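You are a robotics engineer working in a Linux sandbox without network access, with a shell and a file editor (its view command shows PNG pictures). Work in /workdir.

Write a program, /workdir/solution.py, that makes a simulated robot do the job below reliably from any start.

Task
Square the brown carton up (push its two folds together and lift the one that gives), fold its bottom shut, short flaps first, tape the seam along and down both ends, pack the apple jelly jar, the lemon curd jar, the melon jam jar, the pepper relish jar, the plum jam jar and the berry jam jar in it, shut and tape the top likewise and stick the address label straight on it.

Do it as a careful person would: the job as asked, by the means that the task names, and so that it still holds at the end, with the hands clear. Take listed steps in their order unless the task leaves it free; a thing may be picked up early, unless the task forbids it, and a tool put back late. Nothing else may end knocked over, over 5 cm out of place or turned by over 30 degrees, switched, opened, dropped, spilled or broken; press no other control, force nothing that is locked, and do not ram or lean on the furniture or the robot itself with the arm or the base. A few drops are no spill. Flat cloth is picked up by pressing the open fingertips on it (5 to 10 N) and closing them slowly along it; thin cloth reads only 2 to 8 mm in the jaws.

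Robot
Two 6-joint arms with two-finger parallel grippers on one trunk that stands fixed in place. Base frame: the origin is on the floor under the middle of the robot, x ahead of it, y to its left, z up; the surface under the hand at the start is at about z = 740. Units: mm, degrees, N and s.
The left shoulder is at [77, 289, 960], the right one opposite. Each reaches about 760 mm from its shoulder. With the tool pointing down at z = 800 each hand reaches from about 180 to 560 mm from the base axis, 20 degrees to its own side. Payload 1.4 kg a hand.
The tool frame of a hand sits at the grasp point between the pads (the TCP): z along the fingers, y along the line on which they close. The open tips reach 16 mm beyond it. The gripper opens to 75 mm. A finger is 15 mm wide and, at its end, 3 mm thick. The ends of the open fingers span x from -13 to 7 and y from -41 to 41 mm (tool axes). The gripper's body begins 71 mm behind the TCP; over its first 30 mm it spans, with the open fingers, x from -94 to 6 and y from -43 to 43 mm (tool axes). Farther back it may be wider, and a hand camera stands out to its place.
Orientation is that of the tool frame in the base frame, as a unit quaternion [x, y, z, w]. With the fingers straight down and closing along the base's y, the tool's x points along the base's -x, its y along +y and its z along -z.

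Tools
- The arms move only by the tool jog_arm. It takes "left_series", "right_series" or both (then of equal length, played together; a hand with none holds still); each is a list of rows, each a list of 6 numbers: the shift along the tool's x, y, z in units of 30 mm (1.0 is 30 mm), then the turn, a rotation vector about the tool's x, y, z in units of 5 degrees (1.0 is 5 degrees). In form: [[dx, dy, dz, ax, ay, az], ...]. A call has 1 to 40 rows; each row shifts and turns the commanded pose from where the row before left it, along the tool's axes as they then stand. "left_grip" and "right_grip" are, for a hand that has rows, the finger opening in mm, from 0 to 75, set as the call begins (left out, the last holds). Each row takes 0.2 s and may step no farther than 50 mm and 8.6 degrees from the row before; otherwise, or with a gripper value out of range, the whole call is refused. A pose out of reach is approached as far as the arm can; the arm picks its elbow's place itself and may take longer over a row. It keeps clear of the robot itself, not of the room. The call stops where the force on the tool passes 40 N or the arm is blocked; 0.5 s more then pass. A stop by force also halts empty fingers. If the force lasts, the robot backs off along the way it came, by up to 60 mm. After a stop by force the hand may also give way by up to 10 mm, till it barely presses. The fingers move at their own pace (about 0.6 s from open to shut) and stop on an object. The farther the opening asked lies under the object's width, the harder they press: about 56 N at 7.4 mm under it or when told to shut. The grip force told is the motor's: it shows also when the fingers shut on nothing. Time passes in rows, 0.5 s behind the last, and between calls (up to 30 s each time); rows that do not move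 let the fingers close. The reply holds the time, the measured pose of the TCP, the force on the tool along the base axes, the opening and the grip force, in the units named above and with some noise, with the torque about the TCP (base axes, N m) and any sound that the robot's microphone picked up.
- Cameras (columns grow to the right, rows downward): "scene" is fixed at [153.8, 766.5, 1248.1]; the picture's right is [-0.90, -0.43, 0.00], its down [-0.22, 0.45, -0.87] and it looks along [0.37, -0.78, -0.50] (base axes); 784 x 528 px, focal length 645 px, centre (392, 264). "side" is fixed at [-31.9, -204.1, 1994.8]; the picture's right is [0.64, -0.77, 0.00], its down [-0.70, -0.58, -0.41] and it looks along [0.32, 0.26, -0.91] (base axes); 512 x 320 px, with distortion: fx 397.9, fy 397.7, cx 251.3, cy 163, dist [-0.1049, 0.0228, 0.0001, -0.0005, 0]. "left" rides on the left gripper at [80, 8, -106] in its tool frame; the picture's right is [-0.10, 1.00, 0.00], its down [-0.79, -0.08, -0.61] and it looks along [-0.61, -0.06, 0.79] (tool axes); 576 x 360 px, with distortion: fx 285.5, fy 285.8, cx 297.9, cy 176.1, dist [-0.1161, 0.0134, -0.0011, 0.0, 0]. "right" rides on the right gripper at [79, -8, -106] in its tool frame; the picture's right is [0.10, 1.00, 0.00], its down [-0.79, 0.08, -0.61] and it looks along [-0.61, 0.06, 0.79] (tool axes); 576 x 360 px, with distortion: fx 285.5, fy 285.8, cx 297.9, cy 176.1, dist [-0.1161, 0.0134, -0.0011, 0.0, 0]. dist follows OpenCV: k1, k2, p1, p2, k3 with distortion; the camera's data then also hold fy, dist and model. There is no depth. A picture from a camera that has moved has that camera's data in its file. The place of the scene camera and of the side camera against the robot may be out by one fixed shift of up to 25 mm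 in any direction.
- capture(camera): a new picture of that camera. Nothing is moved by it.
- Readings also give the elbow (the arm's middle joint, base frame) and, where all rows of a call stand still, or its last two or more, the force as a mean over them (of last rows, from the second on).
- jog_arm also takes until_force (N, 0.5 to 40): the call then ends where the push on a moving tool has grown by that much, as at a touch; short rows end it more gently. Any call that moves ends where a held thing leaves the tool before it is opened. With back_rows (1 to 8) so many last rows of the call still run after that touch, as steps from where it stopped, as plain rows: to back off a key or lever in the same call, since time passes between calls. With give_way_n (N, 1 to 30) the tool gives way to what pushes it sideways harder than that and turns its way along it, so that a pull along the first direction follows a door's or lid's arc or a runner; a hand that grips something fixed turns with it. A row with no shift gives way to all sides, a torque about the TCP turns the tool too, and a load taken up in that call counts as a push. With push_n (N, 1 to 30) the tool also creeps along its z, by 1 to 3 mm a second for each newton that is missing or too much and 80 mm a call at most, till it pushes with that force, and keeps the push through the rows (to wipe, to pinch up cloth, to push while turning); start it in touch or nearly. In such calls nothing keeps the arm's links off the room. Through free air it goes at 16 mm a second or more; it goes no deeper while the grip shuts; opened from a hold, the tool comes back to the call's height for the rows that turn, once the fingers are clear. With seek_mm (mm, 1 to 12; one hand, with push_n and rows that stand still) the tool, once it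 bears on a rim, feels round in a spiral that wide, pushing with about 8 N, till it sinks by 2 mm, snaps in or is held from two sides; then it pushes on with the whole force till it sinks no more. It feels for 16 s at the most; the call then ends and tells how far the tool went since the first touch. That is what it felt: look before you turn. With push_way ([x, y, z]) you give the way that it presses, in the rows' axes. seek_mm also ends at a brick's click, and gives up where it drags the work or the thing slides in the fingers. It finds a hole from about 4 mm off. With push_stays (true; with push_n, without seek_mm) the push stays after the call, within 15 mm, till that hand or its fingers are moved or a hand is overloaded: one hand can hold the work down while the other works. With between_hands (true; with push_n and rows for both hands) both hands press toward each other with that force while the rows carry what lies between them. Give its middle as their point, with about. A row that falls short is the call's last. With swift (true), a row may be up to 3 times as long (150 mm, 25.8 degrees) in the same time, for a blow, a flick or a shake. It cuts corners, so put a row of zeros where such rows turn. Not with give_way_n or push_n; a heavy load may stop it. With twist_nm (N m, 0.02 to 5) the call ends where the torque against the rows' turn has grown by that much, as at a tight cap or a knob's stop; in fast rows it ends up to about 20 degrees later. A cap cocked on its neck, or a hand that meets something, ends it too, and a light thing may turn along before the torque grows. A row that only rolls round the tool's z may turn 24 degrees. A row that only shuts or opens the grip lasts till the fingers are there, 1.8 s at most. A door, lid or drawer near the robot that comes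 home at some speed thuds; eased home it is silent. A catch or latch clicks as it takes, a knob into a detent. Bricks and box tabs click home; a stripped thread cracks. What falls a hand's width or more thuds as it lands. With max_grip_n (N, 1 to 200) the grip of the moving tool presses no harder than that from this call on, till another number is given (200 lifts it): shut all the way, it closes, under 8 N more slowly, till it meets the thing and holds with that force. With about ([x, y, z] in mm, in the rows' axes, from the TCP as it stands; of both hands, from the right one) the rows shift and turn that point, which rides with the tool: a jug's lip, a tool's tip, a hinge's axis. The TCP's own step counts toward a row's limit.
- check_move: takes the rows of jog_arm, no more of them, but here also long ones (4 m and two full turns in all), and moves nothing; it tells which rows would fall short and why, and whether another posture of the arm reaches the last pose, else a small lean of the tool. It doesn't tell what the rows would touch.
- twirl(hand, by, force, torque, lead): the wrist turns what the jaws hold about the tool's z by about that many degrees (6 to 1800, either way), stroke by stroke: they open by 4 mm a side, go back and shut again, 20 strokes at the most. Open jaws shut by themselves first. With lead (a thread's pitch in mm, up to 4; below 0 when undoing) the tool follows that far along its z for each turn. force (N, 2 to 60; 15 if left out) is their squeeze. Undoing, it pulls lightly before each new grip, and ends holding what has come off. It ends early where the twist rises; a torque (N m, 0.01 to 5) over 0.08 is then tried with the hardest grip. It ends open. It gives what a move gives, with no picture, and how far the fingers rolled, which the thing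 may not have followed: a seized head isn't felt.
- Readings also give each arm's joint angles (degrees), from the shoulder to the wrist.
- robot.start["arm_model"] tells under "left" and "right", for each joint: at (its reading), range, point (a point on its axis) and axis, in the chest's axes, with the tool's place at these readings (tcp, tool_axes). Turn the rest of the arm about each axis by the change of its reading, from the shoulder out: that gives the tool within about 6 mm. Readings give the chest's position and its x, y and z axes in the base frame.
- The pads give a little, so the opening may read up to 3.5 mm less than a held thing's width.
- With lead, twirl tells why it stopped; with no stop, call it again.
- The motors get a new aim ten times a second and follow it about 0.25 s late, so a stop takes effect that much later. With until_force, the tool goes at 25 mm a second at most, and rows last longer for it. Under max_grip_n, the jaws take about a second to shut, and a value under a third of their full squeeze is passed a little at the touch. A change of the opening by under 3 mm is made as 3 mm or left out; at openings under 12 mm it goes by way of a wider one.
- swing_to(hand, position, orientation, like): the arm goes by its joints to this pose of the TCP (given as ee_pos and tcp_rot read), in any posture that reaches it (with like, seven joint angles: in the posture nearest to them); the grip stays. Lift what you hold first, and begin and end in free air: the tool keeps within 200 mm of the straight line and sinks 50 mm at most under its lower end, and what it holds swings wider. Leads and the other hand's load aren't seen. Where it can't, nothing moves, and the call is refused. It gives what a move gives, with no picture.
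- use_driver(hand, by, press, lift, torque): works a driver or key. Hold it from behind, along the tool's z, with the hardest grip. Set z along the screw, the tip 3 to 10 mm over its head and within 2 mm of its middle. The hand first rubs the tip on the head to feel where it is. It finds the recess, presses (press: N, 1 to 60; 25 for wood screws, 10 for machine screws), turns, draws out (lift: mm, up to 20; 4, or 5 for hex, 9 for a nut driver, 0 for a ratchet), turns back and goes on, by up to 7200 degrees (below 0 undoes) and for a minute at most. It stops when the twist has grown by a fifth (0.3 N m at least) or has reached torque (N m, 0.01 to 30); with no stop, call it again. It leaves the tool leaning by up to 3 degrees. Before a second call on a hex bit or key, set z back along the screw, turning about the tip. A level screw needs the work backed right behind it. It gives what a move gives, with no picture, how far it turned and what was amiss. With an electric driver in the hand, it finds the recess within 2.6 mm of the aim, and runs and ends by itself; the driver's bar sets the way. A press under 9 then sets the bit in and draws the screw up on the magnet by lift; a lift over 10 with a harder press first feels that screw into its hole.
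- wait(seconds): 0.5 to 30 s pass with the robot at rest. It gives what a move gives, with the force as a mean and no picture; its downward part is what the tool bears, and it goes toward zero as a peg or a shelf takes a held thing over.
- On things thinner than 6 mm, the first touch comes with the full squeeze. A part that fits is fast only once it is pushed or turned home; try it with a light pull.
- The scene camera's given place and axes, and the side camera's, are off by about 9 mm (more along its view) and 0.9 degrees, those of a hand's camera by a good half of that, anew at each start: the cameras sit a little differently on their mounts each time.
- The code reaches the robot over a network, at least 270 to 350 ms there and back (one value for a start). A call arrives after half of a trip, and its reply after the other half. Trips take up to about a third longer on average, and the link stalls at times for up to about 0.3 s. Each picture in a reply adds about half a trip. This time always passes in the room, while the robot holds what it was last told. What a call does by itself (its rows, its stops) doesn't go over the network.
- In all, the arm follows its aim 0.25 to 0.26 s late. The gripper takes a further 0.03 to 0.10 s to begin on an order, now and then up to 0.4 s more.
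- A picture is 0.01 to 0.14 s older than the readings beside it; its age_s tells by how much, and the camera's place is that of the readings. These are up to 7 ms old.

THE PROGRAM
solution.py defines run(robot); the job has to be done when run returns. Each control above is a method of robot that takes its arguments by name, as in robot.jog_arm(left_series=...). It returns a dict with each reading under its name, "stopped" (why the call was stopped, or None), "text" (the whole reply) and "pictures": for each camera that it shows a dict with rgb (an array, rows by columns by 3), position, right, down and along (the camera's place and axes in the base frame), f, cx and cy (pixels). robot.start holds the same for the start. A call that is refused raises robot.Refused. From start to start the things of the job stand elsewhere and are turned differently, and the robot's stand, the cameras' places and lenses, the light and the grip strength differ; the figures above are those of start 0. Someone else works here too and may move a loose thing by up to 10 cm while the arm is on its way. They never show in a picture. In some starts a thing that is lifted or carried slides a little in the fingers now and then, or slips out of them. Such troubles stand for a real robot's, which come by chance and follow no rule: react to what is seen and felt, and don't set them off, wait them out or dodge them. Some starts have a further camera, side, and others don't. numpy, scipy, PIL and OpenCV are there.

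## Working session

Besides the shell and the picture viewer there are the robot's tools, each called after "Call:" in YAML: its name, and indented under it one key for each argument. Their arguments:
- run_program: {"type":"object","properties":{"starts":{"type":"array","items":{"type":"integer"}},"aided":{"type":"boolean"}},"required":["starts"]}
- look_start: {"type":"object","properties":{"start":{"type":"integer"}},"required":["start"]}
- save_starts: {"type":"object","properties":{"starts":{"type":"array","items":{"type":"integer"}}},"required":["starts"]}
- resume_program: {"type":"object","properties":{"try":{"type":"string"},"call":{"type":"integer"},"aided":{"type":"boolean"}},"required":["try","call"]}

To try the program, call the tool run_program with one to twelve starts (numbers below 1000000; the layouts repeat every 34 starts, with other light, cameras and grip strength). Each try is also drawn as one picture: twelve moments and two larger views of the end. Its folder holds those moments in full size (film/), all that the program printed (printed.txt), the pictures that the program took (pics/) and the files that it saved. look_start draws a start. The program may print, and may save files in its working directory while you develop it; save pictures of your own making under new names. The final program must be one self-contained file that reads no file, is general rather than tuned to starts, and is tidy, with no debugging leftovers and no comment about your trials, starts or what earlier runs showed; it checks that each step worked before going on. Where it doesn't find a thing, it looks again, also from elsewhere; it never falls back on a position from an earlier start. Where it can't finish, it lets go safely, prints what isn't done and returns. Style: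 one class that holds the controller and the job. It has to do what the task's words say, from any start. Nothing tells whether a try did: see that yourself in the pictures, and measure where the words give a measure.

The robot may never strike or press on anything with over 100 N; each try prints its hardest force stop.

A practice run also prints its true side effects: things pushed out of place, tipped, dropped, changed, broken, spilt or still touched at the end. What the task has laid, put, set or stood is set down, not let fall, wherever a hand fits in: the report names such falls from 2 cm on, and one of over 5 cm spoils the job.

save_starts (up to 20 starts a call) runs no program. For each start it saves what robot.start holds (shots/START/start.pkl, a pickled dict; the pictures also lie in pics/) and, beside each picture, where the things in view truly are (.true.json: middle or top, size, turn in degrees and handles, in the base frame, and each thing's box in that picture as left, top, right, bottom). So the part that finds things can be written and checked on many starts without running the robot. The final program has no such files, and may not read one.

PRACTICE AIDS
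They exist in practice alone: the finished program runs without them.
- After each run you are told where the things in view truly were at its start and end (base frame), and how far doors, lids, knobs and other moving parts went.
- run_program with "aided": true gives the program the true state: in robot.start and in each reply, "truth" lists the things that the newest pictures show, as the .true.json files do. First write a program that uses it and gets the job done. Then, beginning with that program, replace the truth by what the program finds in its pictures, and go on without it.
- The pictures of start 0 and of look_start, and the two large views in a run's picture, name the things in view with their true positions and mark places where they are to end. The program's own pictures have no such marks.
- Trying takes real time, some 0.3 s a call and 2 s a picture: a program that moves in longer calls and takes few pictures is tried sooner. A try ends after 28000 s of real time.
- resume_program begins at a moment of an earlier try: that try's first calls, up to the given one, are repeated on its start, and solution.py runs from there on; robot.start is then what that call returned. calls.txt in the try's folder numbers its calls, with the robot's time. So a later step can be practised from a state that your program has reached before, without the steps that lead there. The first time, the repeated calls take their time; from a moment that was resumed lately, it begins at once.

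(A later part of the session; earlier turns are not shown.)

```bash
cd /workdir; cat src/70_shutting.py src/39_poses.py
```

```text
    # ------------------------------------------------------------ folding the flaps

    def nip(self, hand, way):
        self.travel(hand, backed(way, 45), grip=32, exact=True)
        self.go(hand, way, step=8)
        self.take(hand, "carton's flap", 2.6)

    def fold_short_flap(self, flap):
        """One hand holds the front flap; the other pushes the carton square and the short flap well in."""
        hand, holder = HANDS[flap], HANDS[1 - flap]
        self.track("right")
        self.park(hand)
        self.nip(holder, nip_front(holder, self.carton))
        if goal := self.better_place(self.shutting_ease):
            self.tow(holder, goal)
        square = sheared(self.carton, 90)

        def pushing(corner, fold, push=0, squaring=0, off=0):
            """With two fingertips on it, the flap and its wall stay in line with the hand."""
            return on_flap(sheared(square, corner), flap, fold, np.interp(fold, (0, 90), (45, 24)), 62,
                           np.interp(fold, (35, 70), (-6, 0)), off, push, -square.axes[:, 0] * squaring)
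        first = min(self.carton.corner, 90)
        self.travel(hand, pushing(first, 0, off=30), grip=48, exact=True)
        stages = [(0, 0, 1), (65, 4, 2), (80, 8, 2.5), (90, 15, 3), (90, 30, 3.5), (90, 50, 4), (90, 70, 4, 1)]
        self.go(hand, *(pushing(max(first, corner), *stage) for corner, *stage in stages), step=6)
        for squaring in (2, 4, 0, 5.5, -2):
            self.go(hand, pushing(90, 82, 4, squaring), pushing(90, 100, 4, squaring), step=6)
            reached = self.miss(hand)[2] < 10 and np.linalg.norm(self.miss(hand)) < 18
            if reached:
                self.go(hand, pushing(90, 112, 4, 1), pushing(90, 124, 4), step=6)
                break
        self.go(hand, *(pushing(90, fold) for fold in (100, 85, 70, 50, 30)), pushing(90, 20, off=30), step=8)
        self.release(holder, 32)
        self.go(holder, backed(self.way[holder], 50))
        self.carton = folded(square, flap, 66) if reached else self.carton
        self.require(reached, "a short flap does not go down")

    def hold_short_flaps(self):
        """The left hand presses the left flap down, and the right one's open fingers take over both short flaps."""
        carton = self.carton
        holding = [on_flap(carton, LEFT, fold, 64, 30, 15, off, push, slant=20)
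                   for fold, off, push in ((45, 25, 0), (60, 0, 0), (80, 0, 3), (90, 0, 5))]
        self.travel("left", holding[0], grip=0, exact=True)
        self.go("left", *holding[1:], step=6)
        self.travel("right", on_short_flaps(carton, 80, 18), grip=75)
        self.go("right", on_short_flaps(carton, 50, 15), exact=True)
        self.go("right", *(on_short_flaps(carton, *stage) for stage in ((24, 9, 1), (13, 4, 2.5), (3, 0, 4))), step=5)
        self.carton = folded(folded(carton, LEFT, 85), RIGHT, 85)
        self.go("left", self.shifted("left", (0, 10, 15)), self.shifted("left", (0, 70, 45)), step=10)

    def fold_front_flap(self):
        """While the left hand holds the carton, the right one leaves the short flaps and pushes the front flap down."""
        carton, hold, (e, n, _) = self.carton, self.way["left"], self.carton.axes.T

        def pushing(fold, push=0, off=0):
            return on_flap(carton, FRONT, fold, np.interp(fold, (0, 90), (35, 22)), 62, -30, off, push)
        self.go("right", on_short_flaps(carton, 20), on_short_flaps(carton, 105, 15))
        self.go("right", raised(pushing(0, off=22), 38), pushing(0, off=22), grip=50, exact=True)
        def push(*stages, more=1.0):
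            """Harder pushes come with a pull that squares the carton, which frees the short flaps' edges."""
            ways = [pushing(*stage) for stage in stages]
            ways = [way._replace(force=way.force * more + e * (more - 1) * 4) for way in ways]
            self.move({"right": ways, "left": [hold._replace(force=hold.force - 0.8 * way.force * (1, 1, 0)) for way in ways]}, step=6)
            return self.miss("right") @ n > -17 and self.miss("right")[2] < 10
        for more in (1, 1.4, 1.9):
            if push((0, 1), (8, 3), (18, 5.5), (30, 7), (42, 6.5), more=more) and push((65, 8), (80, 8), (92, 9)):
                break
            push((30, 0, 12), (5, 0, 15))
        else:
            raise self.Failed("the front flap does not go down")
        push((70, 2), (45,), (40, 0, 25))
        self.carton = folded(carton, FRONT, 49)

    def fold_long_flaps(self):
        """The left hand turns the back flap over the short ones and holds the carton by it, till
        the right one has folded the front flap and holds both shut."""
        self.shift(self.shutting_ease, 2)
        front, back = np.maximum(self.carton.upper[FRONT:], 6)
        if front < 25:
            self.hold_short_flaps()
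        self.nip("left", nip_back(self.carton, back))
        self.go("left", *(nip_back(self.carton, fold, fold / 28) for fold in np.linspace(back, 75, 7)), nip_back(self.carton, 86, 7), step=6)
        self.carton = folded(self.carton, BACK, 45)
        if front < 25:
            self.fold_front_flap()
        carton = self.carton
        self.travel("right", raised(on_long_flaps(carton, 45), 28), grip=44, exact=True)
        self.go("right", *(on_long_flaps(carton, *stage) for stage in ((48, 0), (58, 3), (66, 6), (74, 8))), step=5)
        self.go("left", nip_back(carton, 75))
        self.release("left", 14)
        self.go("left", backed(self.way["left"], 50))
        self.go("right", on_long_flaps(carton, 82, 11), on_long_flaps(carton, 90, 14), step=5)
        self.carton = carton._replace(upper=vec(89, 89, 50, 50))
        self.require(abs(self.miss("right")[2] - 6) < 8 and np.linalg.norm(self.miss("right")) < 26, "the long flaps do not go down")

    # ------------------------------------------------------------ taping

    def take_gun(self, grasp):
        self.approach("left", "gun", lambda gun: raised(on_gun(gun, grasp), 75), 75)
        way = on_gun(self.places["gun"], grasp)
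        self.go("left", raised(way, 45), way, step=10, exact=True)
        self.take("left", "gun", 21.8, 3.8, grasp.R.T @ (vec(20, 0, GUN_MIDDLE) - grasp.p),
                  moved(GUN_BALLS, -grasp.R.T @ grasp.p, grasp.R.T))
        self.go("left", raised(way, 20), step=8)

    def put_gun(self, gun, grasp):
        way = on_gun(gun, grasp)
        self.travel("left", raised(way, 20), exact=True)
        self.set_down("left", way, 75)
        self.places["gun"] = gun
        self.go("left", raised(way, 75))

    def ready_gun(self):
        """Lay the gun so that the left hand can take it the way it is used, away from the carton."""
        self.park("right")
        self.seek("left", "gun")
        if self.gun_home is None:
            self.gun_home = self.places["gun"]
        room, edge = self.room("left", 75, ["gun", "table"]), self.places["table edge"][0]
        hub = vec(*self.gun_home[:2], 0) + rz(self.gun_home[2]) @ HUB
        beside = np.vstack([moved(hand_balls("left", 50), *clasp("left", vec(390, -20, 815), 0, roll, 30)[:2]) for roll in (-30, 60)])

        def merit(gun):
            ways = [raised(on_gun(gun, grasp), up) for grasp in (GUN_CARRY, GUN_USE) for up in (0, 75)]
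            blocks = placed_blocks(KINDS["gun"].solid, vec(*gun[:2], 0), rz(gun[2]))
            return min(room(*ways), self.room_for(blocks, ["gun"]), 12) + min(block_gap(beside, stacked(blocks)), CLEAR) / 10
        guns = [vec(*(vec(x, y, 0) - rz(yaw) @ HUB)[:2], yaw) for x, y, yaw in
                product(np.arange(edge + 70, 580, 30), hub[1] - np.arange(0, 100, 30), range(-100, -19, 10))]
        gun = max(guns, key=lambda gun: merit(gun) - np.linalg.norm(gun - self.gun_home) / 200)
        self.take_gun(GUN_CARRY)
        self.put_gun(gun, GUN_CARRY)

    def return_gun(self):
        self.take_gun(GUN_CARRY)
        self.put_gun(self.gun_home, GUN_CARRY)
        self.seek("left", "gun")
        off = self.places["gun"] - self.gun_home
        self.require(np.linalg.norm(off[:2]) < 25 and abs(wrap(off[2])) < 12, "the gun is not back in its place")

    def roll_on_top(self, start, end):
        """Press the roller on the seam and draw it along."""
        carton = self.carton
        sunk = self.feel({"left": rolling(carton, start, ON_TOP, 18, -3 * Z)})["left"]
        self.require(abs(sunk) < 15, "the gun did not come down on the seam")
        self.go("left", *(rolling(carton, along, ON_TOP - sunk, 18, -5.5 * Z) for along in (start, end)), step=6)
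        self.go("left", rolling(carton, end - 4, ON_TOP - sunk + 2, 18))

    def roll_on_end(self, hand, heights, slope, hold):
        """Press the roller on the end wall at that hand's side and draw it along, while the right hand holds the carton."""
        carton, side = self.carton, SIDE[hand]
        for up, push in ((heights[0], 1.5), (heights[0], 4.5), (heights[1], 4.5), (heights[1], 0)):
            way = rolling(carton, -side * ON_END, up, slope, X * side * push)
            self.move({"left": [way], "right": [hold._replace(force=hold.force - way.force / 2)]}, step=3.5)

    def tack(self):
        """A short strip of tape keeps the long flaps shut when the right hand leaves them."""
        if not self.way["right"].force.any():
            self.fold_long_flaps()
        self.take_gun(GUN_USE)
        carton = self.carton
        self.travel("left", rolling(carton, -220, 110, 15))
        self.go("left", rolling(carton, -150, 105, 18), rolling(carton, -20, 88, 18), exact=True)
        self.roll_on_top(-20, -88)
        self.go("left", rolling(carton, -110, 80, 18), rolling(carton, -240, 90, 15), step=8)
        self.go("right", on_long_flaps(carton, 90), raised(on_long_flaps(carton, 90), 70), step=8)
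        self.carton = carton._replace(upper=np.full(4, 90.0))

    def tape(self):
        """One strip up the right end, along the seam and down the left end."""
        if self.holding:
            self.track("right")
        else:
            self.shift(self.shutting_ease, 2)
            self.take_gun(GUN_USE)
        carton = self.carton
        self.travel("right", on_front_edge(carton, 25), grip=0, exact=True)
        sunk = self.feel({"right": on_front_edge(carton, 0, -3 * Z)})["right"]
        self.require(abs(sunk) < 12, "the hand did not come down on the carton")
        hold = on_front_edge(carton, -sunk, -9 * Z)
        self.go("right", hold)
        self.go("left", *(rolling(carton, *stage) for stage in ((-150, 100, 15, NONE, 15), (0, 95, 15, NONE, 15), (140, 84, 20),
                                                                (140, 55, 16), (136, 2, 15))), exact=True)
        self.roll_on_end("right", (2, 42), 15, hold)
        self.go("left", rolling(carton, 128, 74, 17), rolling(carton, 100, 74, 18), step=5)
        self.roll_on_top(97, -88)
        self.go("left", rolling(carton, -105, 75, 25), rolling(carton, -130, 70, 40), rolling(carton, -132, 38, 50), step=5)
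        self.roll_on_end("left", (36, -1), 50, hold)
        self.go("left", rolling(carton, -230, 30, 30), rolling(carton, -260, 110, 15), step=10)
        self.go("right", on_front_edge(carton, 0), on_front_edge(carton, 60), step=8)
        self.park("right")
        self.put_gun(self.places["gun"], GUN_USE)


# ---------------------------------------------------------------- how the hands meet the things

PAD = vec(-3, 0, 0)
NIP = vec(-3, 0, 8)
KNUCKLE = vec(-3, 0, 13)
ROLLER = vec(141.5, -50.5, GUN_MIDDLE)
ON_TOP, ON_END = LONG_HINGE + 13.5, LONG / 2 + 16  # the roller's axis on the shut carton, from the carton's middle
ROLLS = (46, 54, 62)  # how far the hands may be rolled as they clasp the carton to tip it
ASIDE = -410.0  # jars wait to the right of this y
CARRY_HEIGHT = TABLE + 35  # where a jar is held to be moved on the table
# The folds give only when pushed at the level of their creases. With the outer finger on the table,
# the inner one is at that height above it when the hand has that tilt and opening.
AT_FOLD = {"left": (4.0, 24, 4.0), "right": (8.7, 20, 19.4)}
# The hand on the gun's handle, in the gun's axes: as it can be taken where it lies, and as it is used.
GUN_CARRY = Way(vec(-68, -17, GUN_MIDDLE - 4), lean(0, 24))
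GUN_USE = Way(vec(-65, -17, GUN_MIDDLE - 8), ry(-15) @ DOWN @ rz(180))
GUN_BALLS = vec([-135, -17, 0, 22], [-45, -17, 0, 22], [105, -25, 0, 28], [141, -50, -14, 15], [141, -50, 14, 15],
                *[(33 + 30 * cos(a), 8 + 30 * sin(a), 0, 29) for a in range(0, 360, 60)]) + (0, 0, GUN_MIDDLE, 0)
# Where the jars go: along the carton, the TCP's place across it, the hand's tilt along and across it,
# and the height at which the jar is held.
Slot = namedtuple("Slot", "along across tilt side hold")
SLOTS = [Slot(along, across, tilt, side, hold) for along, tilt, hold in ((-73, 40, 772), (68, 3, 780), (-5, 0, 778))
         for across, side in ((-23, -13), (28, 18))]


def stretch(spot):
    """How far a spot on the table is from the right arm's foot."""
    return np.linalg.norm((spot - shoulder("right"))[:2])


def raised(way, by):
    return way._replace(p=way.p + Z * by, force=NONE)


def backed(way, by):
    return way._replace(p=way.p - way.R[:, 2] * by, force=NONE)


def over(way, share=1.0):
    """Above and behind a way point, where the hand's camera sees what the hand is going for."""
    return raised(backed(way, 40 * share), 40 * share)


def stepped(places):
    """A path through places (x, y, yaw) in short steps."""
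    return np.vstack([places[0], *(np.linspace(a, b, 2 + int(np.linalg.norm((b - a) * (1, 1, 3)) / 15))[1:]
                                   for a, b in zip(places, places[1:]))])


def heading(carton):
    """The azimuth of the direction across the carton's length."""
    return atan(carton.axes[0, 0], -carton.axes[1, 0])


def within(carton, along, across, up):
    return carton.centre + carton.axes @ vec(along, across, up)


def aimed(azimuth, tilt, x):
    """The axes of a tool that is tilted toward an azimuth, with its x as near as may be to a direction."""
    z = lean(azimuth, tilt)[:, 2]
    return frame(z, cross(z, x))


def sheared(carton, corner):
    """The carton with another corner angle and its front wall where it was."""
    shift = vec(cos(corner) - cos(carton.corner), sin(corner) - sin(carton.corner), 0) * SHORT / 2
    return carton._replace(centre=within(carton, *shift), corner=corner)


def folded(carton, flap, fold):
    return carton._replace(upper=np.where(np.arange(4) == flap, fold, carton.upper))


def at_fold(hand, flat, inward, up, lean_more=0, squeeze=0, press=0):
    """A fingertip at a crease of the flat carton, or some way inward of it and above it."""
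    (height, tilt, opening), side = AT_FOLD[hand], SIDE[hand]
    R = rz(flat[2]) @ rx(-side * (tilt + lean_more)) @ ry(-np.interp(flat[0], (400, 520), (14, 25))) @ DOWN
    outward = rz(flat[2]) @ Y * side
    point = vec(*flat[:2], TABLE + height + up) + rz(flat[2]) @ X * -15 + outward * ((LONG + SHORT) / 2 - inward)
    return place(point, R, -outward * squeeze - Z * press, (4, -side * (opening / 2 + 3), 16))


def opening_shift(flat):
    """How far the carton slides to the right as it opens, to stay within the right hand's reach."""
    return np.clip(flat[1] - 70, 0, 150)


def opening_ways(flat, corner, squeeze=0, felt=None):
    """Both hands at the folds of the carton opened that far; felt tells where they met the folds."""
    (left, left_up), (right, right_up) = ((felt or {}).get(hand, (0, 0)) for hand in HANDS)
    shift, climb = np.interp(corner, (55, 90), (0, opening_shift(flat))), np.interp(corner, (45, 58), (0, 12))
    rise, hard = SHORT * sin(corner) - np.interp(corner, (50, 90), (0, 12)), max(squeeze - 12, 0)
    return {"left": at_fold("left", flat, left + shift + climb * cos(corner) / max(sin(corner), 0.5), left_up + climb,
                            np.interp(corner, (60, 90), (0, 10)), squeeze - hard / 2, 0.7 * hard),
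            "right": at_fold("right", flat, right - shift + SHORT * (1 - cos(corner)) * (1 - min(hard, 3) / 5), right_up + rise,
                             np.interp(corner, (10, 23, 50, 90), (0, 22, 22, 10)), squeeze, hard / 5)}


def opened(flat):
    """The lying carton as it springs back after the opening."""
    return resting(sheared(flat_carton(*(flat - rz(flat[2]) @ Y * opening_shift(flat))), 44))


def on_flap(carton, flap, fold, tilt, up=62, along=0, off=0, push=0, extra=NONE, slant=0):
    """Fingertips on an upper flap, side by side along its crease."""
    (middle, out, level), a = walls(carton)[flap], carton.axes[:, 2]
    rising, inward = a * cos(fold) - out * sin(fold), -out * cos(fold) - a * sin(fold)
    hinge = middle + a * (SHORT_HINGE, LONG_HINGE)[flap // 2] + level * along
    R = aimed(atan(-out[1], -out[0]) + slant, tilt, out)
    return place(hinge + rising * up - inward * (9 + off), R, inward * push + extra, KNUCKLE)


def nip_front(hand, carton):
    """The fingers about the top of the front flap, on the hand's own side."""
    (middle, _, e), (_, n, a) = walls(carton)[FRONT], carton.axes.T
    side = SIDE[hand]
    R = turn(-side * 33 * n) @ frame(-a, side * n)
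    aside = np.interp(90 + side * (carton.corner - 90), (42, 80), (46, 70))
    return place(middle - e * side * aside + a * (LONG_HINGE + FLAP - 19), R, at=NIP)


def nip_bend(carton):
    """How steeply the hand has to come at a flap of the lying carton, to keep the wrist off the trunk."""
    return np.interp(carton.centre[0], (380, 410, 480), (42, 35, 15))


def nip_upper(carton, bend=0):
    """The right hand's fingers about the flap of the wall that is uppermost in the lying carton."""
    (middle, _, e), (_, n, a) = walls(carton)[BACK], carton.axes.T
    R = turn(-bend * e) @ turn(30 * n) @ frame(-a, -n)
    return place(middle - e * 30 + a * (LONG_HINGE + FLAP - 22), R, at=NIP)


def nip_back(carton, fold, press=0):
    """The left hand's fingers about the left end of the back flap, with their flat sides toward the seam."""
    e, n, a = carton.axes.T
    rising = a * cos(fold) - n * sin(fold)
    z = e * cos(28) - rising * sin(28)
    return place(within(carton, -90, (SHORT + CARD) / 2, LONG_HINGE) + rising * 53, frame(z, cross(z, rising)), -a * press, NIP)


def on_short_flaps(carton, height, along=0, push=0):
    """The right hand's open fingers, one on each short flap."""
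    e, _, a = carton.axes.T
    return place(within(carton, along, -25, SHORT_HINGE + 2 + height), turn(20 * e) @ frame(-a, -e), -a * push)


def on_long_flaps(carton, fold, push=0):
    """The right hand's half open fingers across the seam, one of them going with the front flap."""
    _, n, a = carton.axes.T
    point = within(carton, 85, 54 * (sin(fold) - 1) - 2 * cos(fold), LONG_HINGE + 2 + 54 * cos(fold))
    return place(point, lean(heading(carton) + 90, 45), push * (n * np.interp(fold, (48, 74, 82), (0.33, 0.14, -0.08)) - a))


def on_front_edge(carton, height, force=NONE):
    """The right hand's shut fingers on the shut carton, laid low to leave the seam free."""
    return place(within(carton, 38, -57, LONG_HINGE + 2.5 + height), lean(heading(carton) + 15, 68, -78), force)


def on_gun(gun, grasp):
    return Way(vec(*gun[:2], 0) + rz(gun[2]) @ grasp.p, rz(gun[2]) @ grasp.R)


def rolling(carton, along, up, slope, force=NONE, across=0):
    """The left hand with the gun's roller at a place of the carton and its nose sloping to the right."""
    e, _, a = carton.axes.T
    nose, keel = e * sin(slope) - a * cos(slope), e * cos(slope) + a * sin(slope)
    R = np.column_stack([nose, keel, cross(nose, keel)]) @ GUN_USE.R
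    return place(within(carton, along, across, up), R, carton.axes @ force, GUN_USE.R.T @ (ROLLER - GUN_USE.p))


def clasp(hand, pivot, azimuth, roll, off=0, push=0):
    """Open fingertips against the end wall on the hand's side, rolled about the carton's length."""
    inward, under = rz(azimuth) @ -Y * SIDE[hand], rz(azimuth) @ ry(-roll) @ -Z
    z, x = inward * cos(16) + under * sin(16), under * cos(16) - inward * sin(16)
    return place(pivot - inward * (LONG / 2 + CARD + off), frame(z, cross(z, x)), inward * push, (-8, 0, 16))


def on_jar(spot, azimuth, tilt, height):
    """The fingers about a jar; a hand that lies low takes it nearer to its tips."""
    return place(vec(*spot[:2], height), lean(azimuth, tilt), at=PAD + Z * np.interp(tilt, (45, 63, 65), (0, 11, 20)))


def in_carton(carton, along, across, height, tilt, side=0):
    """The right hand with a jar in the open carton."""
    R = turn(side * carton.axes[:, 0]) @ lean(heading(carton) + 90, tilt)
    return place(vec(*within(carton, along, across, 0)[:2], height), R, at=PAD)


def into_slot(carton, slot):
    """The way down to a jar's slot, with the wrist and the camera clear of the flaps."""
    entry, tilt = min(slot.along, 30) + 15 * (slot.along < -30), max(slot.tilt, 15)
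    return [in_carton(carton, entry, 0, 975, tilt), in_carton(carton, entry, 0, 935, tilt),
            in_carton(carton, slot.along, 0, 850, slot.tilt),
            *(in_carton(carton, slot.along, slot.across, slot.hold + up, slot.tilt, slot.side) for up in (38, 12))]


def level_hand(point, azimuth):
    """The right hand nearly level, with its fingers one above the other."""
    return place(point, lean(azimuth, 57, 90))


def laying(carton, along, up):
    """The right hand with the label over the back flap."""
    return level_hand(within(carton, along, 26, LONG_HINGE + 2 + up), heading(carton) + 90)


def on_label(carton, along, up, push=0):
    """The left hand's shut fingers on the label."""
    return place(within(carton, along, 28, LONG_HINGE + 2 + up), aimed(heading(carton) - 70, 20, Y), -Z * push)


def shutting_needs(carton):
    """The hands' way points that are hardest to reach in shutting and taping a carton."""
    return [("left", backed(nip_back(carton, 75), 45)), ("left", nip_back(carton, 40)), ("left", on_flap(carton, LEFT, 0, 45, off=30)),
            ("left", rolling(carton, -ON_END, -5, 50)), ("left", rolling(carton, 140, 84, 20)),
            ("right", on_short_flaps(carton, 105, 15)), ("right", on_flap(carton, RIGHT, 124, 24))]


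def packing_needs(carton):
    return [("right", way) for slot in SLOTS[::2] for way in into_slot(carton, slot)[::2]]


def label_needs(carton):
    return [("right", laying(carton, 20, 100)), ("right", laying(carton, 130, 40)), ("left", on_label(carton, 38, 25))]
```

```bash
cd /workdir; cat src/55_watching.py src/60_jars.py src/62_placing.py
```

```text
    # ------------------------------------------------------------ following things

    def locate(self, name, views, reach):
        """Look for a thing near where it was; False if it is not there."""
        if name in JAR_HUES:
            seen = self.find_jars(views, self.places[name], reach)
            self.places[name] = seen.get(name, self.places[name])
            return name in seen
        turns = np.arange(-8, 9, 4) if reach < 50 else np.arange(-88, 89, 8)
        return self.find(name, views, self.places[name], reach, turns, 6 if reach < 50 else 12)

    def seek(self, hand, name):
        """Find a thing again, from more and more places."""
        views = []
        for rank in range(4):
            views += self.inspect(hand, vec(*self.places[name][:2], TABLE + 30), rank=rank)
            if any(self.locate(name, views, reach) for reach in (36, 144, 144 + 48 * rank)):
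                return
        raise self.Failed(f"cannot find the {name}")

    def approach(self, hand, name, hover, opening):
        """Bring a hand to hover(place) of a thing, and see from there that the thing is still in that place."""
        for attempt in range(5):
            before = self.places[name]
            self.travel(hand, hover(before), grip=opening, exact=True)
            if not self.locate(name, self.look(hand), 24):
                self.seek(hand, name)
                if attempt and np.linalg.norm(self.places[name][:2] - before[:2]) < 5:
                    return self.travel(hand, hover(self.places[name]), exact=True)
            elif np.linalg.norm(self.places[name][:2] - before[:2]) < 12:
                return
        raise self.Failed(f"the {name} does not stay in its place")

    def fitted(self, views, guess, reach):
        """The carton fitted to its outline in pictures, and the share of the outline that was found."""
        shape, turns = block_shape(carton_blocks(guess)), np.arange(-12, 13, 4) * (1 + reach // 60)
        for shift, _ in peaks(*search(views, card_tone, shape, guess.centre, reach, reach / 6, turns), 1):
            guess = changed(guess, np.r_[shift, np.zeros(5)])
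        spread = np.r_[10, 10, 4, 1.5 if guess.corner > 80 else 6, np.where(guess.upper > 0, 8, 4)]
        change, share = fit(views, card_tone, lambda v: block_shape(carton_blocks(changed(guess, v))),
                            np.zeros(8), spread, (14, 9, 6, 4, 3))
        return changed(guess, change), share

    def track(self, hand, *others):
        """Look at the opened carton with a free hand, and note how it stands: about as it is
        thought to, or as one of the other guesses."""
        views = []
        for rank in range(3):
            views += self.inspect(hand, self.carton.centre, rank=rank) + self.look("scene")[rank > 0:]
            for reach in (36, 120):
                carton, share = max((self.fitted(views, guess, reach) for guess in (self.carton, *others)),
                                    key=lambda result: result[1])
                self.note("carton", reach, share)
                if share > 0.5 - 0.04 * rank:
                    self.carton = carton
                    return
        raise self.Failed("cannot make out how the carton stands")

    # ------------------------------------------------------------ carrying

    def take(self, hand, name, width, weight=0, centre=NONE, balls=()):
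        """Shut the fingers on a thing of about that width, and from now on reckon with its load."""
        self.require(np.linalg.norm(self.miss(hand)) < 13, f"the {hand} hand's fingers did not get about the {name}")
        opening = self.grip(hand, max(width - 10, 0))
        self.require(abs(opening - width) < min(5, 0.75 * width), f"the {hand} hand missed the {name}")
        self.holding, self.load[hand], self.carried[hand] = name, (weight, centre), np.reshape(balls, (-1, 4))
        self.taken = hand, self.way[hand], opening

    def release(self, hand, opening):
        self.holding, self.load[hand], self.carried[hand] = None, (0.0, NONE), np.zeros((0, 4))
        self.grip(hand, opening)

    def set_down(self, hand, way, opening):
        """Lower what is held till something bears it, and let it go."""
        self.go(hand, raised(way, 8), step=10)
        self.load[hand] = (0.0, NONE)
        self.go(hand, raised(way, -2), step=5)
        self.release(hand, opening)

    def strokes(self, hand, name, path, contact, opening):
        """Ways for fingertips to go with a point of a thing through places (x, y, yaw), each as far as
        it can, the longest first. Open fingers turn with the thing."""
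        room, strokes = self.room(hand, opening, [name, "table"]), []
        for azimuth, tilt in product(range(-180, 180, 20), (0, 15, 28)):
            ways = (place(at * (1, 1, 0) + rz(at[2]) @ contact, lean(azimuth + at[2] * bool(opening), tilt)) for at in path)
            strokes.append(list(takewhile(lambda way: room(way, raised(way, 50)) > 8, ways)))
        return sorted(filter(len, strokes), key=lambda ways: -len(ways) - room(ways[0], ways[-1]) / 10)[:12]

    def slide(self, name, path, top, span, weight):
        """Press on top of a thing and slide it along a path: with both hands, span apart, if they
        can, else with one. Gives the place reached."""
        path = np.array(list(takewhile(lambda at: abs(at[2] - path[0, 2]) < 64, path)))
        across = rz(-(path[0, 2] + path[-1, 2]) / 2) @ Y * span / 2

        def length(pair):
            """For how many steps two strokes keep the arms apart, and a little more the wider apart they are."""
            gaps = (gap(*(self.arm(h, self.reach(h, way)[0], hand_balls(h, 0)) for h, way in zip(HANDS, ways))) for ways in zip(*pair))
            gaps = list(takewhile(lambda apart: apart > 22, gaps))
            return len(gaps) + min([*gaps, 45]) / 50
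        pair = max(product(*(self.strokes(h, name, path, Z * top + across * SIDE[h], 0) for h in HANDS)), key=length, default=())
        if length(pair) >= min(len(path), 6):
            strokes, opening = {hand: ways[:int(length(pair))] for hand, ways in zip(HANDS, pair)}, 0
        else:
            singles = [(hand, ways) for hand, offset in product(HANDS, (NONE, X, -X, Y, -Y))
                       for ways in self.strokes(hand, name, path, Z * top + offset * span / 4, 75)[:1]]
            self.require(singles, "cannot slide the carton")
            strokes, opening = dict([max(singles, key=lambda single: len(single[1]))]), 75
        for hand in sorted(HANDS, key=lambda h: -np.linalg.norm(self.way[h].p - self.parking[h].p)):
            self.travel(hand, raised(strokes[hand][0], 45) if hand in strokes else self.parking[hand], grip=opening)
        self.settle(*strokes)
        depths = self.feel({hand: ways[0]._replace(force=-5 * Z) for hand, ways in strokes.items()})
        self.require(max(map(abs, depths.values())) < 11, "the fingers did not come down on the carton")
        press, drag = (8 + weight / 2) / len(strokes), (8 + 1.5 * weight) / 4 / len(strokes)

        def dragging(hand, way, toward):
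            return raised(way, -depths[hand])._replace(force=unit(toward * (1, 1, 0) + 0.5 * Z) * (drag, drag, 0) - press * Z)
        self.move({hand: [dragging(hand, b, b.p - a.p) for a, b in zip(ways[:1] + ways, ways)]
                   for hand, ways in strokes.items()}, step=16, rest=2)
        for _ in range(2):
            short = {h: (ways[-1].p + ways[-1].R @ TIP - self.point(h)) * (1, 1, 0) for h, ways in strokes.items()}
            self.move({h: [dragging(h, raised(self.shifted(h, 0.7 * by), depths[h]), by)] for h, by in short.items()}, rest=2)
        self.move({hand: [self.shifted(hand, NONE), self.shifted(hand, 50 * Z)] for hand in strokes})
        return path[min(map(len, strokes.values())) - 1]

    # ------------------------------------------------------------ the jars

    def jar_hold(self, hand, name, spot, tilt, height):
        """The roomiest way to hold a jar that stands on a spot, with its room."""
        room = self.room(hand, WIDE, [name])
        ways = [on_jar(spot, azimuth, tilt, height) for azimuth in range(-180, 180, 10)]
        return max(((room(way, over(way), raised(way, 60)), way) for way in ways), key=lambda result: result[0])

    def pick_jar(self, hand, name, tilt, height):
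        self.approach(hand, name, lambda spot: over(self.jar_hold(hand, name, spot, tilt, height)[1]), WIDE)
        way = place(vec(*self.places[name][:2], height), self.way[hand].R, at=self.way[hand].at)
        self.go(hand, over(way, 0.7), over(way, 0.42), step=10, exact=True)
        self.go(hand, way, step=6, exact=True)
        middle = way.at + way.R.T @ Z * ((TABLE + JAR_TOP) / 2 - height)
        self.take(hand, name, 50, JAR_WEIGHT, middle, [*middle, 33])
        self.go(hand, raised(way, 25), step=10)

    def free_spots(self, name, xs, ys):
        """Spots on the table where a jar has room, those nearest to the right arm first."""
        obstacles, edge = self.obstacles([name, "table"]), self.places["table edge"][0]
        return sorted((vec(x, y, 0) for y, x in product(ys, xs)
                       if x > edge + 42 and block_gap(vec([x, y, JAR_TOP, 26]), obstacles) > 22), key=stretch)

    def jar_move(self, name):
        """A hand, a tilt and a way point that bring a jar aside, or else nearer; None if there is none."""
        first, count = max(self.places["table edge"][0] + 45, 280), len(self.jars_in_the_way())
        aside = self.free_spots(name, first + np.arange(3) * 84, ASIDE - np.arange(5) * 84)
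        aside = aside[:count][::-1] + aside[count:count + 2]
        nearer = [spot for spot in self.free_spots(name, range(420, 601, 45), range(-300, 1, 50))
                  if stretch(spot) < stretch(self.places[name]) - 30]
        for least, (hand, spots) in product((6, 0, -6), (("right", aside), ("right", nearer), ("left", nearer))):
            tilts = [tilt for tilt in (10, 25, 40, -15, 50, 56, 63, 65)
                     if self.jar_hold(hand, name, self.places[name], tilt, CARRY_HEIGHT)[0] > least]
            for spot, tilt in product(spots, tilts):
                room, way = self.jar_hold(hand, name, spot, tilt, CARRY_HEIGHT)
                if room > least:
                    return hand, tilt, way
        return None

    def jars_in_the_way(self):
        names = [name for name in JAR_HUES if self.places[name][1] > ASIDE + 25]
        return sorted(names, key=lambda name: stretch(self.places[name]))

    def clear_table(self):
        """Stand the jars at the side, and fetch those behind the carton once that has been drawn nearer."""
        for _ in range(14):
            waiting = self.jars_in_the_way()
            if not waiting:
                return
            name, move = next(((name, move) for name in waiting if (move := self.jar_move(name))), (None, None))
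            if not move:
                self.slide_flat(self.turning_room)
                self.require(any(map(self.jar_move, waiting)), f"cannot reach the {waiting[0]}")
                continue
            hand, tilt, way = move
            self.park(OTHER[hand])
            self.pick_jar(hand, name, tilt, CARRY_HEIGHT)
            self.travel(hand, raised(way, 25))
            self.set_down(hand, way, WIDE)
            self.places[name] = vec(*(way.p + way.R @ way.at)[:2], 0)
            self.go(hand, over(way))
            if not self.locate(name, self.look(hand), 24):
                self.seek(hand, name)
        raise self.Failed("the jars do not stay aside")

    def pack(self):
        for slot in SLOTS[len(self.packed):]:
            name = max((name for name in JAR_HUES if name not in self.packed), key=lambda name: stretch(self.places[name]) / 50
                       + min(self.jar_hold("right", name, self.places[name], slot.tilt, slot.hold)[0], 6))
            self.shift(self.packing_ease)
            self.pick_jar("right", name, slot.tilt, slot.hold)
            above, entry, *inside, down = into_slot(self.carton, slot)
            self.travel("right", above)
            self.go("right", entry, exact=True)
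            self.go("right", *inside, step=10, exact=True)
            self.set_down("right", down, 60)
            self.packed.append(name)
            del self.places[name]
            self.go("right", *inside[::-1], entry, above, step=10)

    # ------------------------------------------------------------ the carton's place

    def ease(self, carton, needs):
        """How well the hands reach the way points that are needed with the carton in that place."""
        return 1.5 * min(self.reach(hand, way)[1] for hand, way in needs(sheared(carton, 90)))

    def shutting_ease(self, carton):
        return self.ease(carton, shutting_needs)

    def packing_ease(self, carton):
        return self.ease(carton, packing_needs)

    def worth(self, carton, ease):
        """How good a place is for the carton, by its footing, its room, the hands' ease and its turn."""
        footing = sheared(carton, 90).centre[0] - self.places["table edge"][0] - (40 if carton.lower[0] else 72)
        room = self.room_for(carton_blocks(carton), ["carton"])
        return min(footing, room, ease(carton), 18) - 4 * max(abs(heading(carton)) - 3, 0)

    def best_place(self, carton, ease):
        start = vec(*carton.centre[:2], heading(carton))
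        places = [changed(carton, np.r_[at - start, np.zeros(5)])
                  for at in vec(*product(range(355, 466, 10), range(-70, 201, 15), (-1.5, 1)))]
        return max(places, key=lambda other: self.worth(other, ease) - np.linalg.norm(other.centre - carton.centre) / 15)

    def better_place(self, ease, enough=9):
        """Where the carton ought to go, or None if it stands well enough."""
        worth = self.worth(self.carton, ease)
        if worth > enough:
            return None
        best = self.best_place(self.carton, ease)
        return best if self.worth(best, ease) > worth + 6 else None

    def weight(self):
        return 1.5 + JAR_WEIGHT * len(self.packed)

    def tow(self, hand, goal):
        """Draw the carton by the front flap, which the hand holds, till it stands like another."""
        way = nip_front(hand, goal)
        pull = unit(way.p - self.way[hand].p + 0.1 * Z) * (1, 1, 0) * self.weight() / 4
        self.go(hand, raised(self.way[hand], 3), raised(way, 3)._replace(force=pull), way, step=8, exact=True)
        self.carton = goal

    def shift(self, ease, enough=9):
        """Look at the squared carton, and bring it to a better place unless it stands well enough."""
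        for attempt in range(4):
            self.park("left")
            self.track("right")
            carton, goal = self.carton, self.better_place(ease, enough - 2 * attempt)
            if not goal:
                return
            if carton.axes[2, 2] > 0.9 and carton.upper[FRONT] < 20:
                hand = HANDS[int(carton.centre[1] < 0)]
                self.park(OTHER[hand])
                self.nip(hand, nip_front(hand, carton))
                self.tow(hand, goal)
                self.release(hand, 32)
                self.go(hand, backed(self.way[hand], 50))
            else:
                start, end = (vec(*c.centre[:2], heading(c)) for c in (carton, goal))
                top = carton.centre[2] + np.abs(carton.axes[2]) @ (0, SHORT / 2 + CARD, LONG_HINGE + 2)
                reached = self.slide("carton", stepped([start, end]), top, 160, self.weight())
                self.carton = changed(carton, np.r_[reached - start, np.zeros(5)])
        raise self.Failed("the carton does not go to its place")
```

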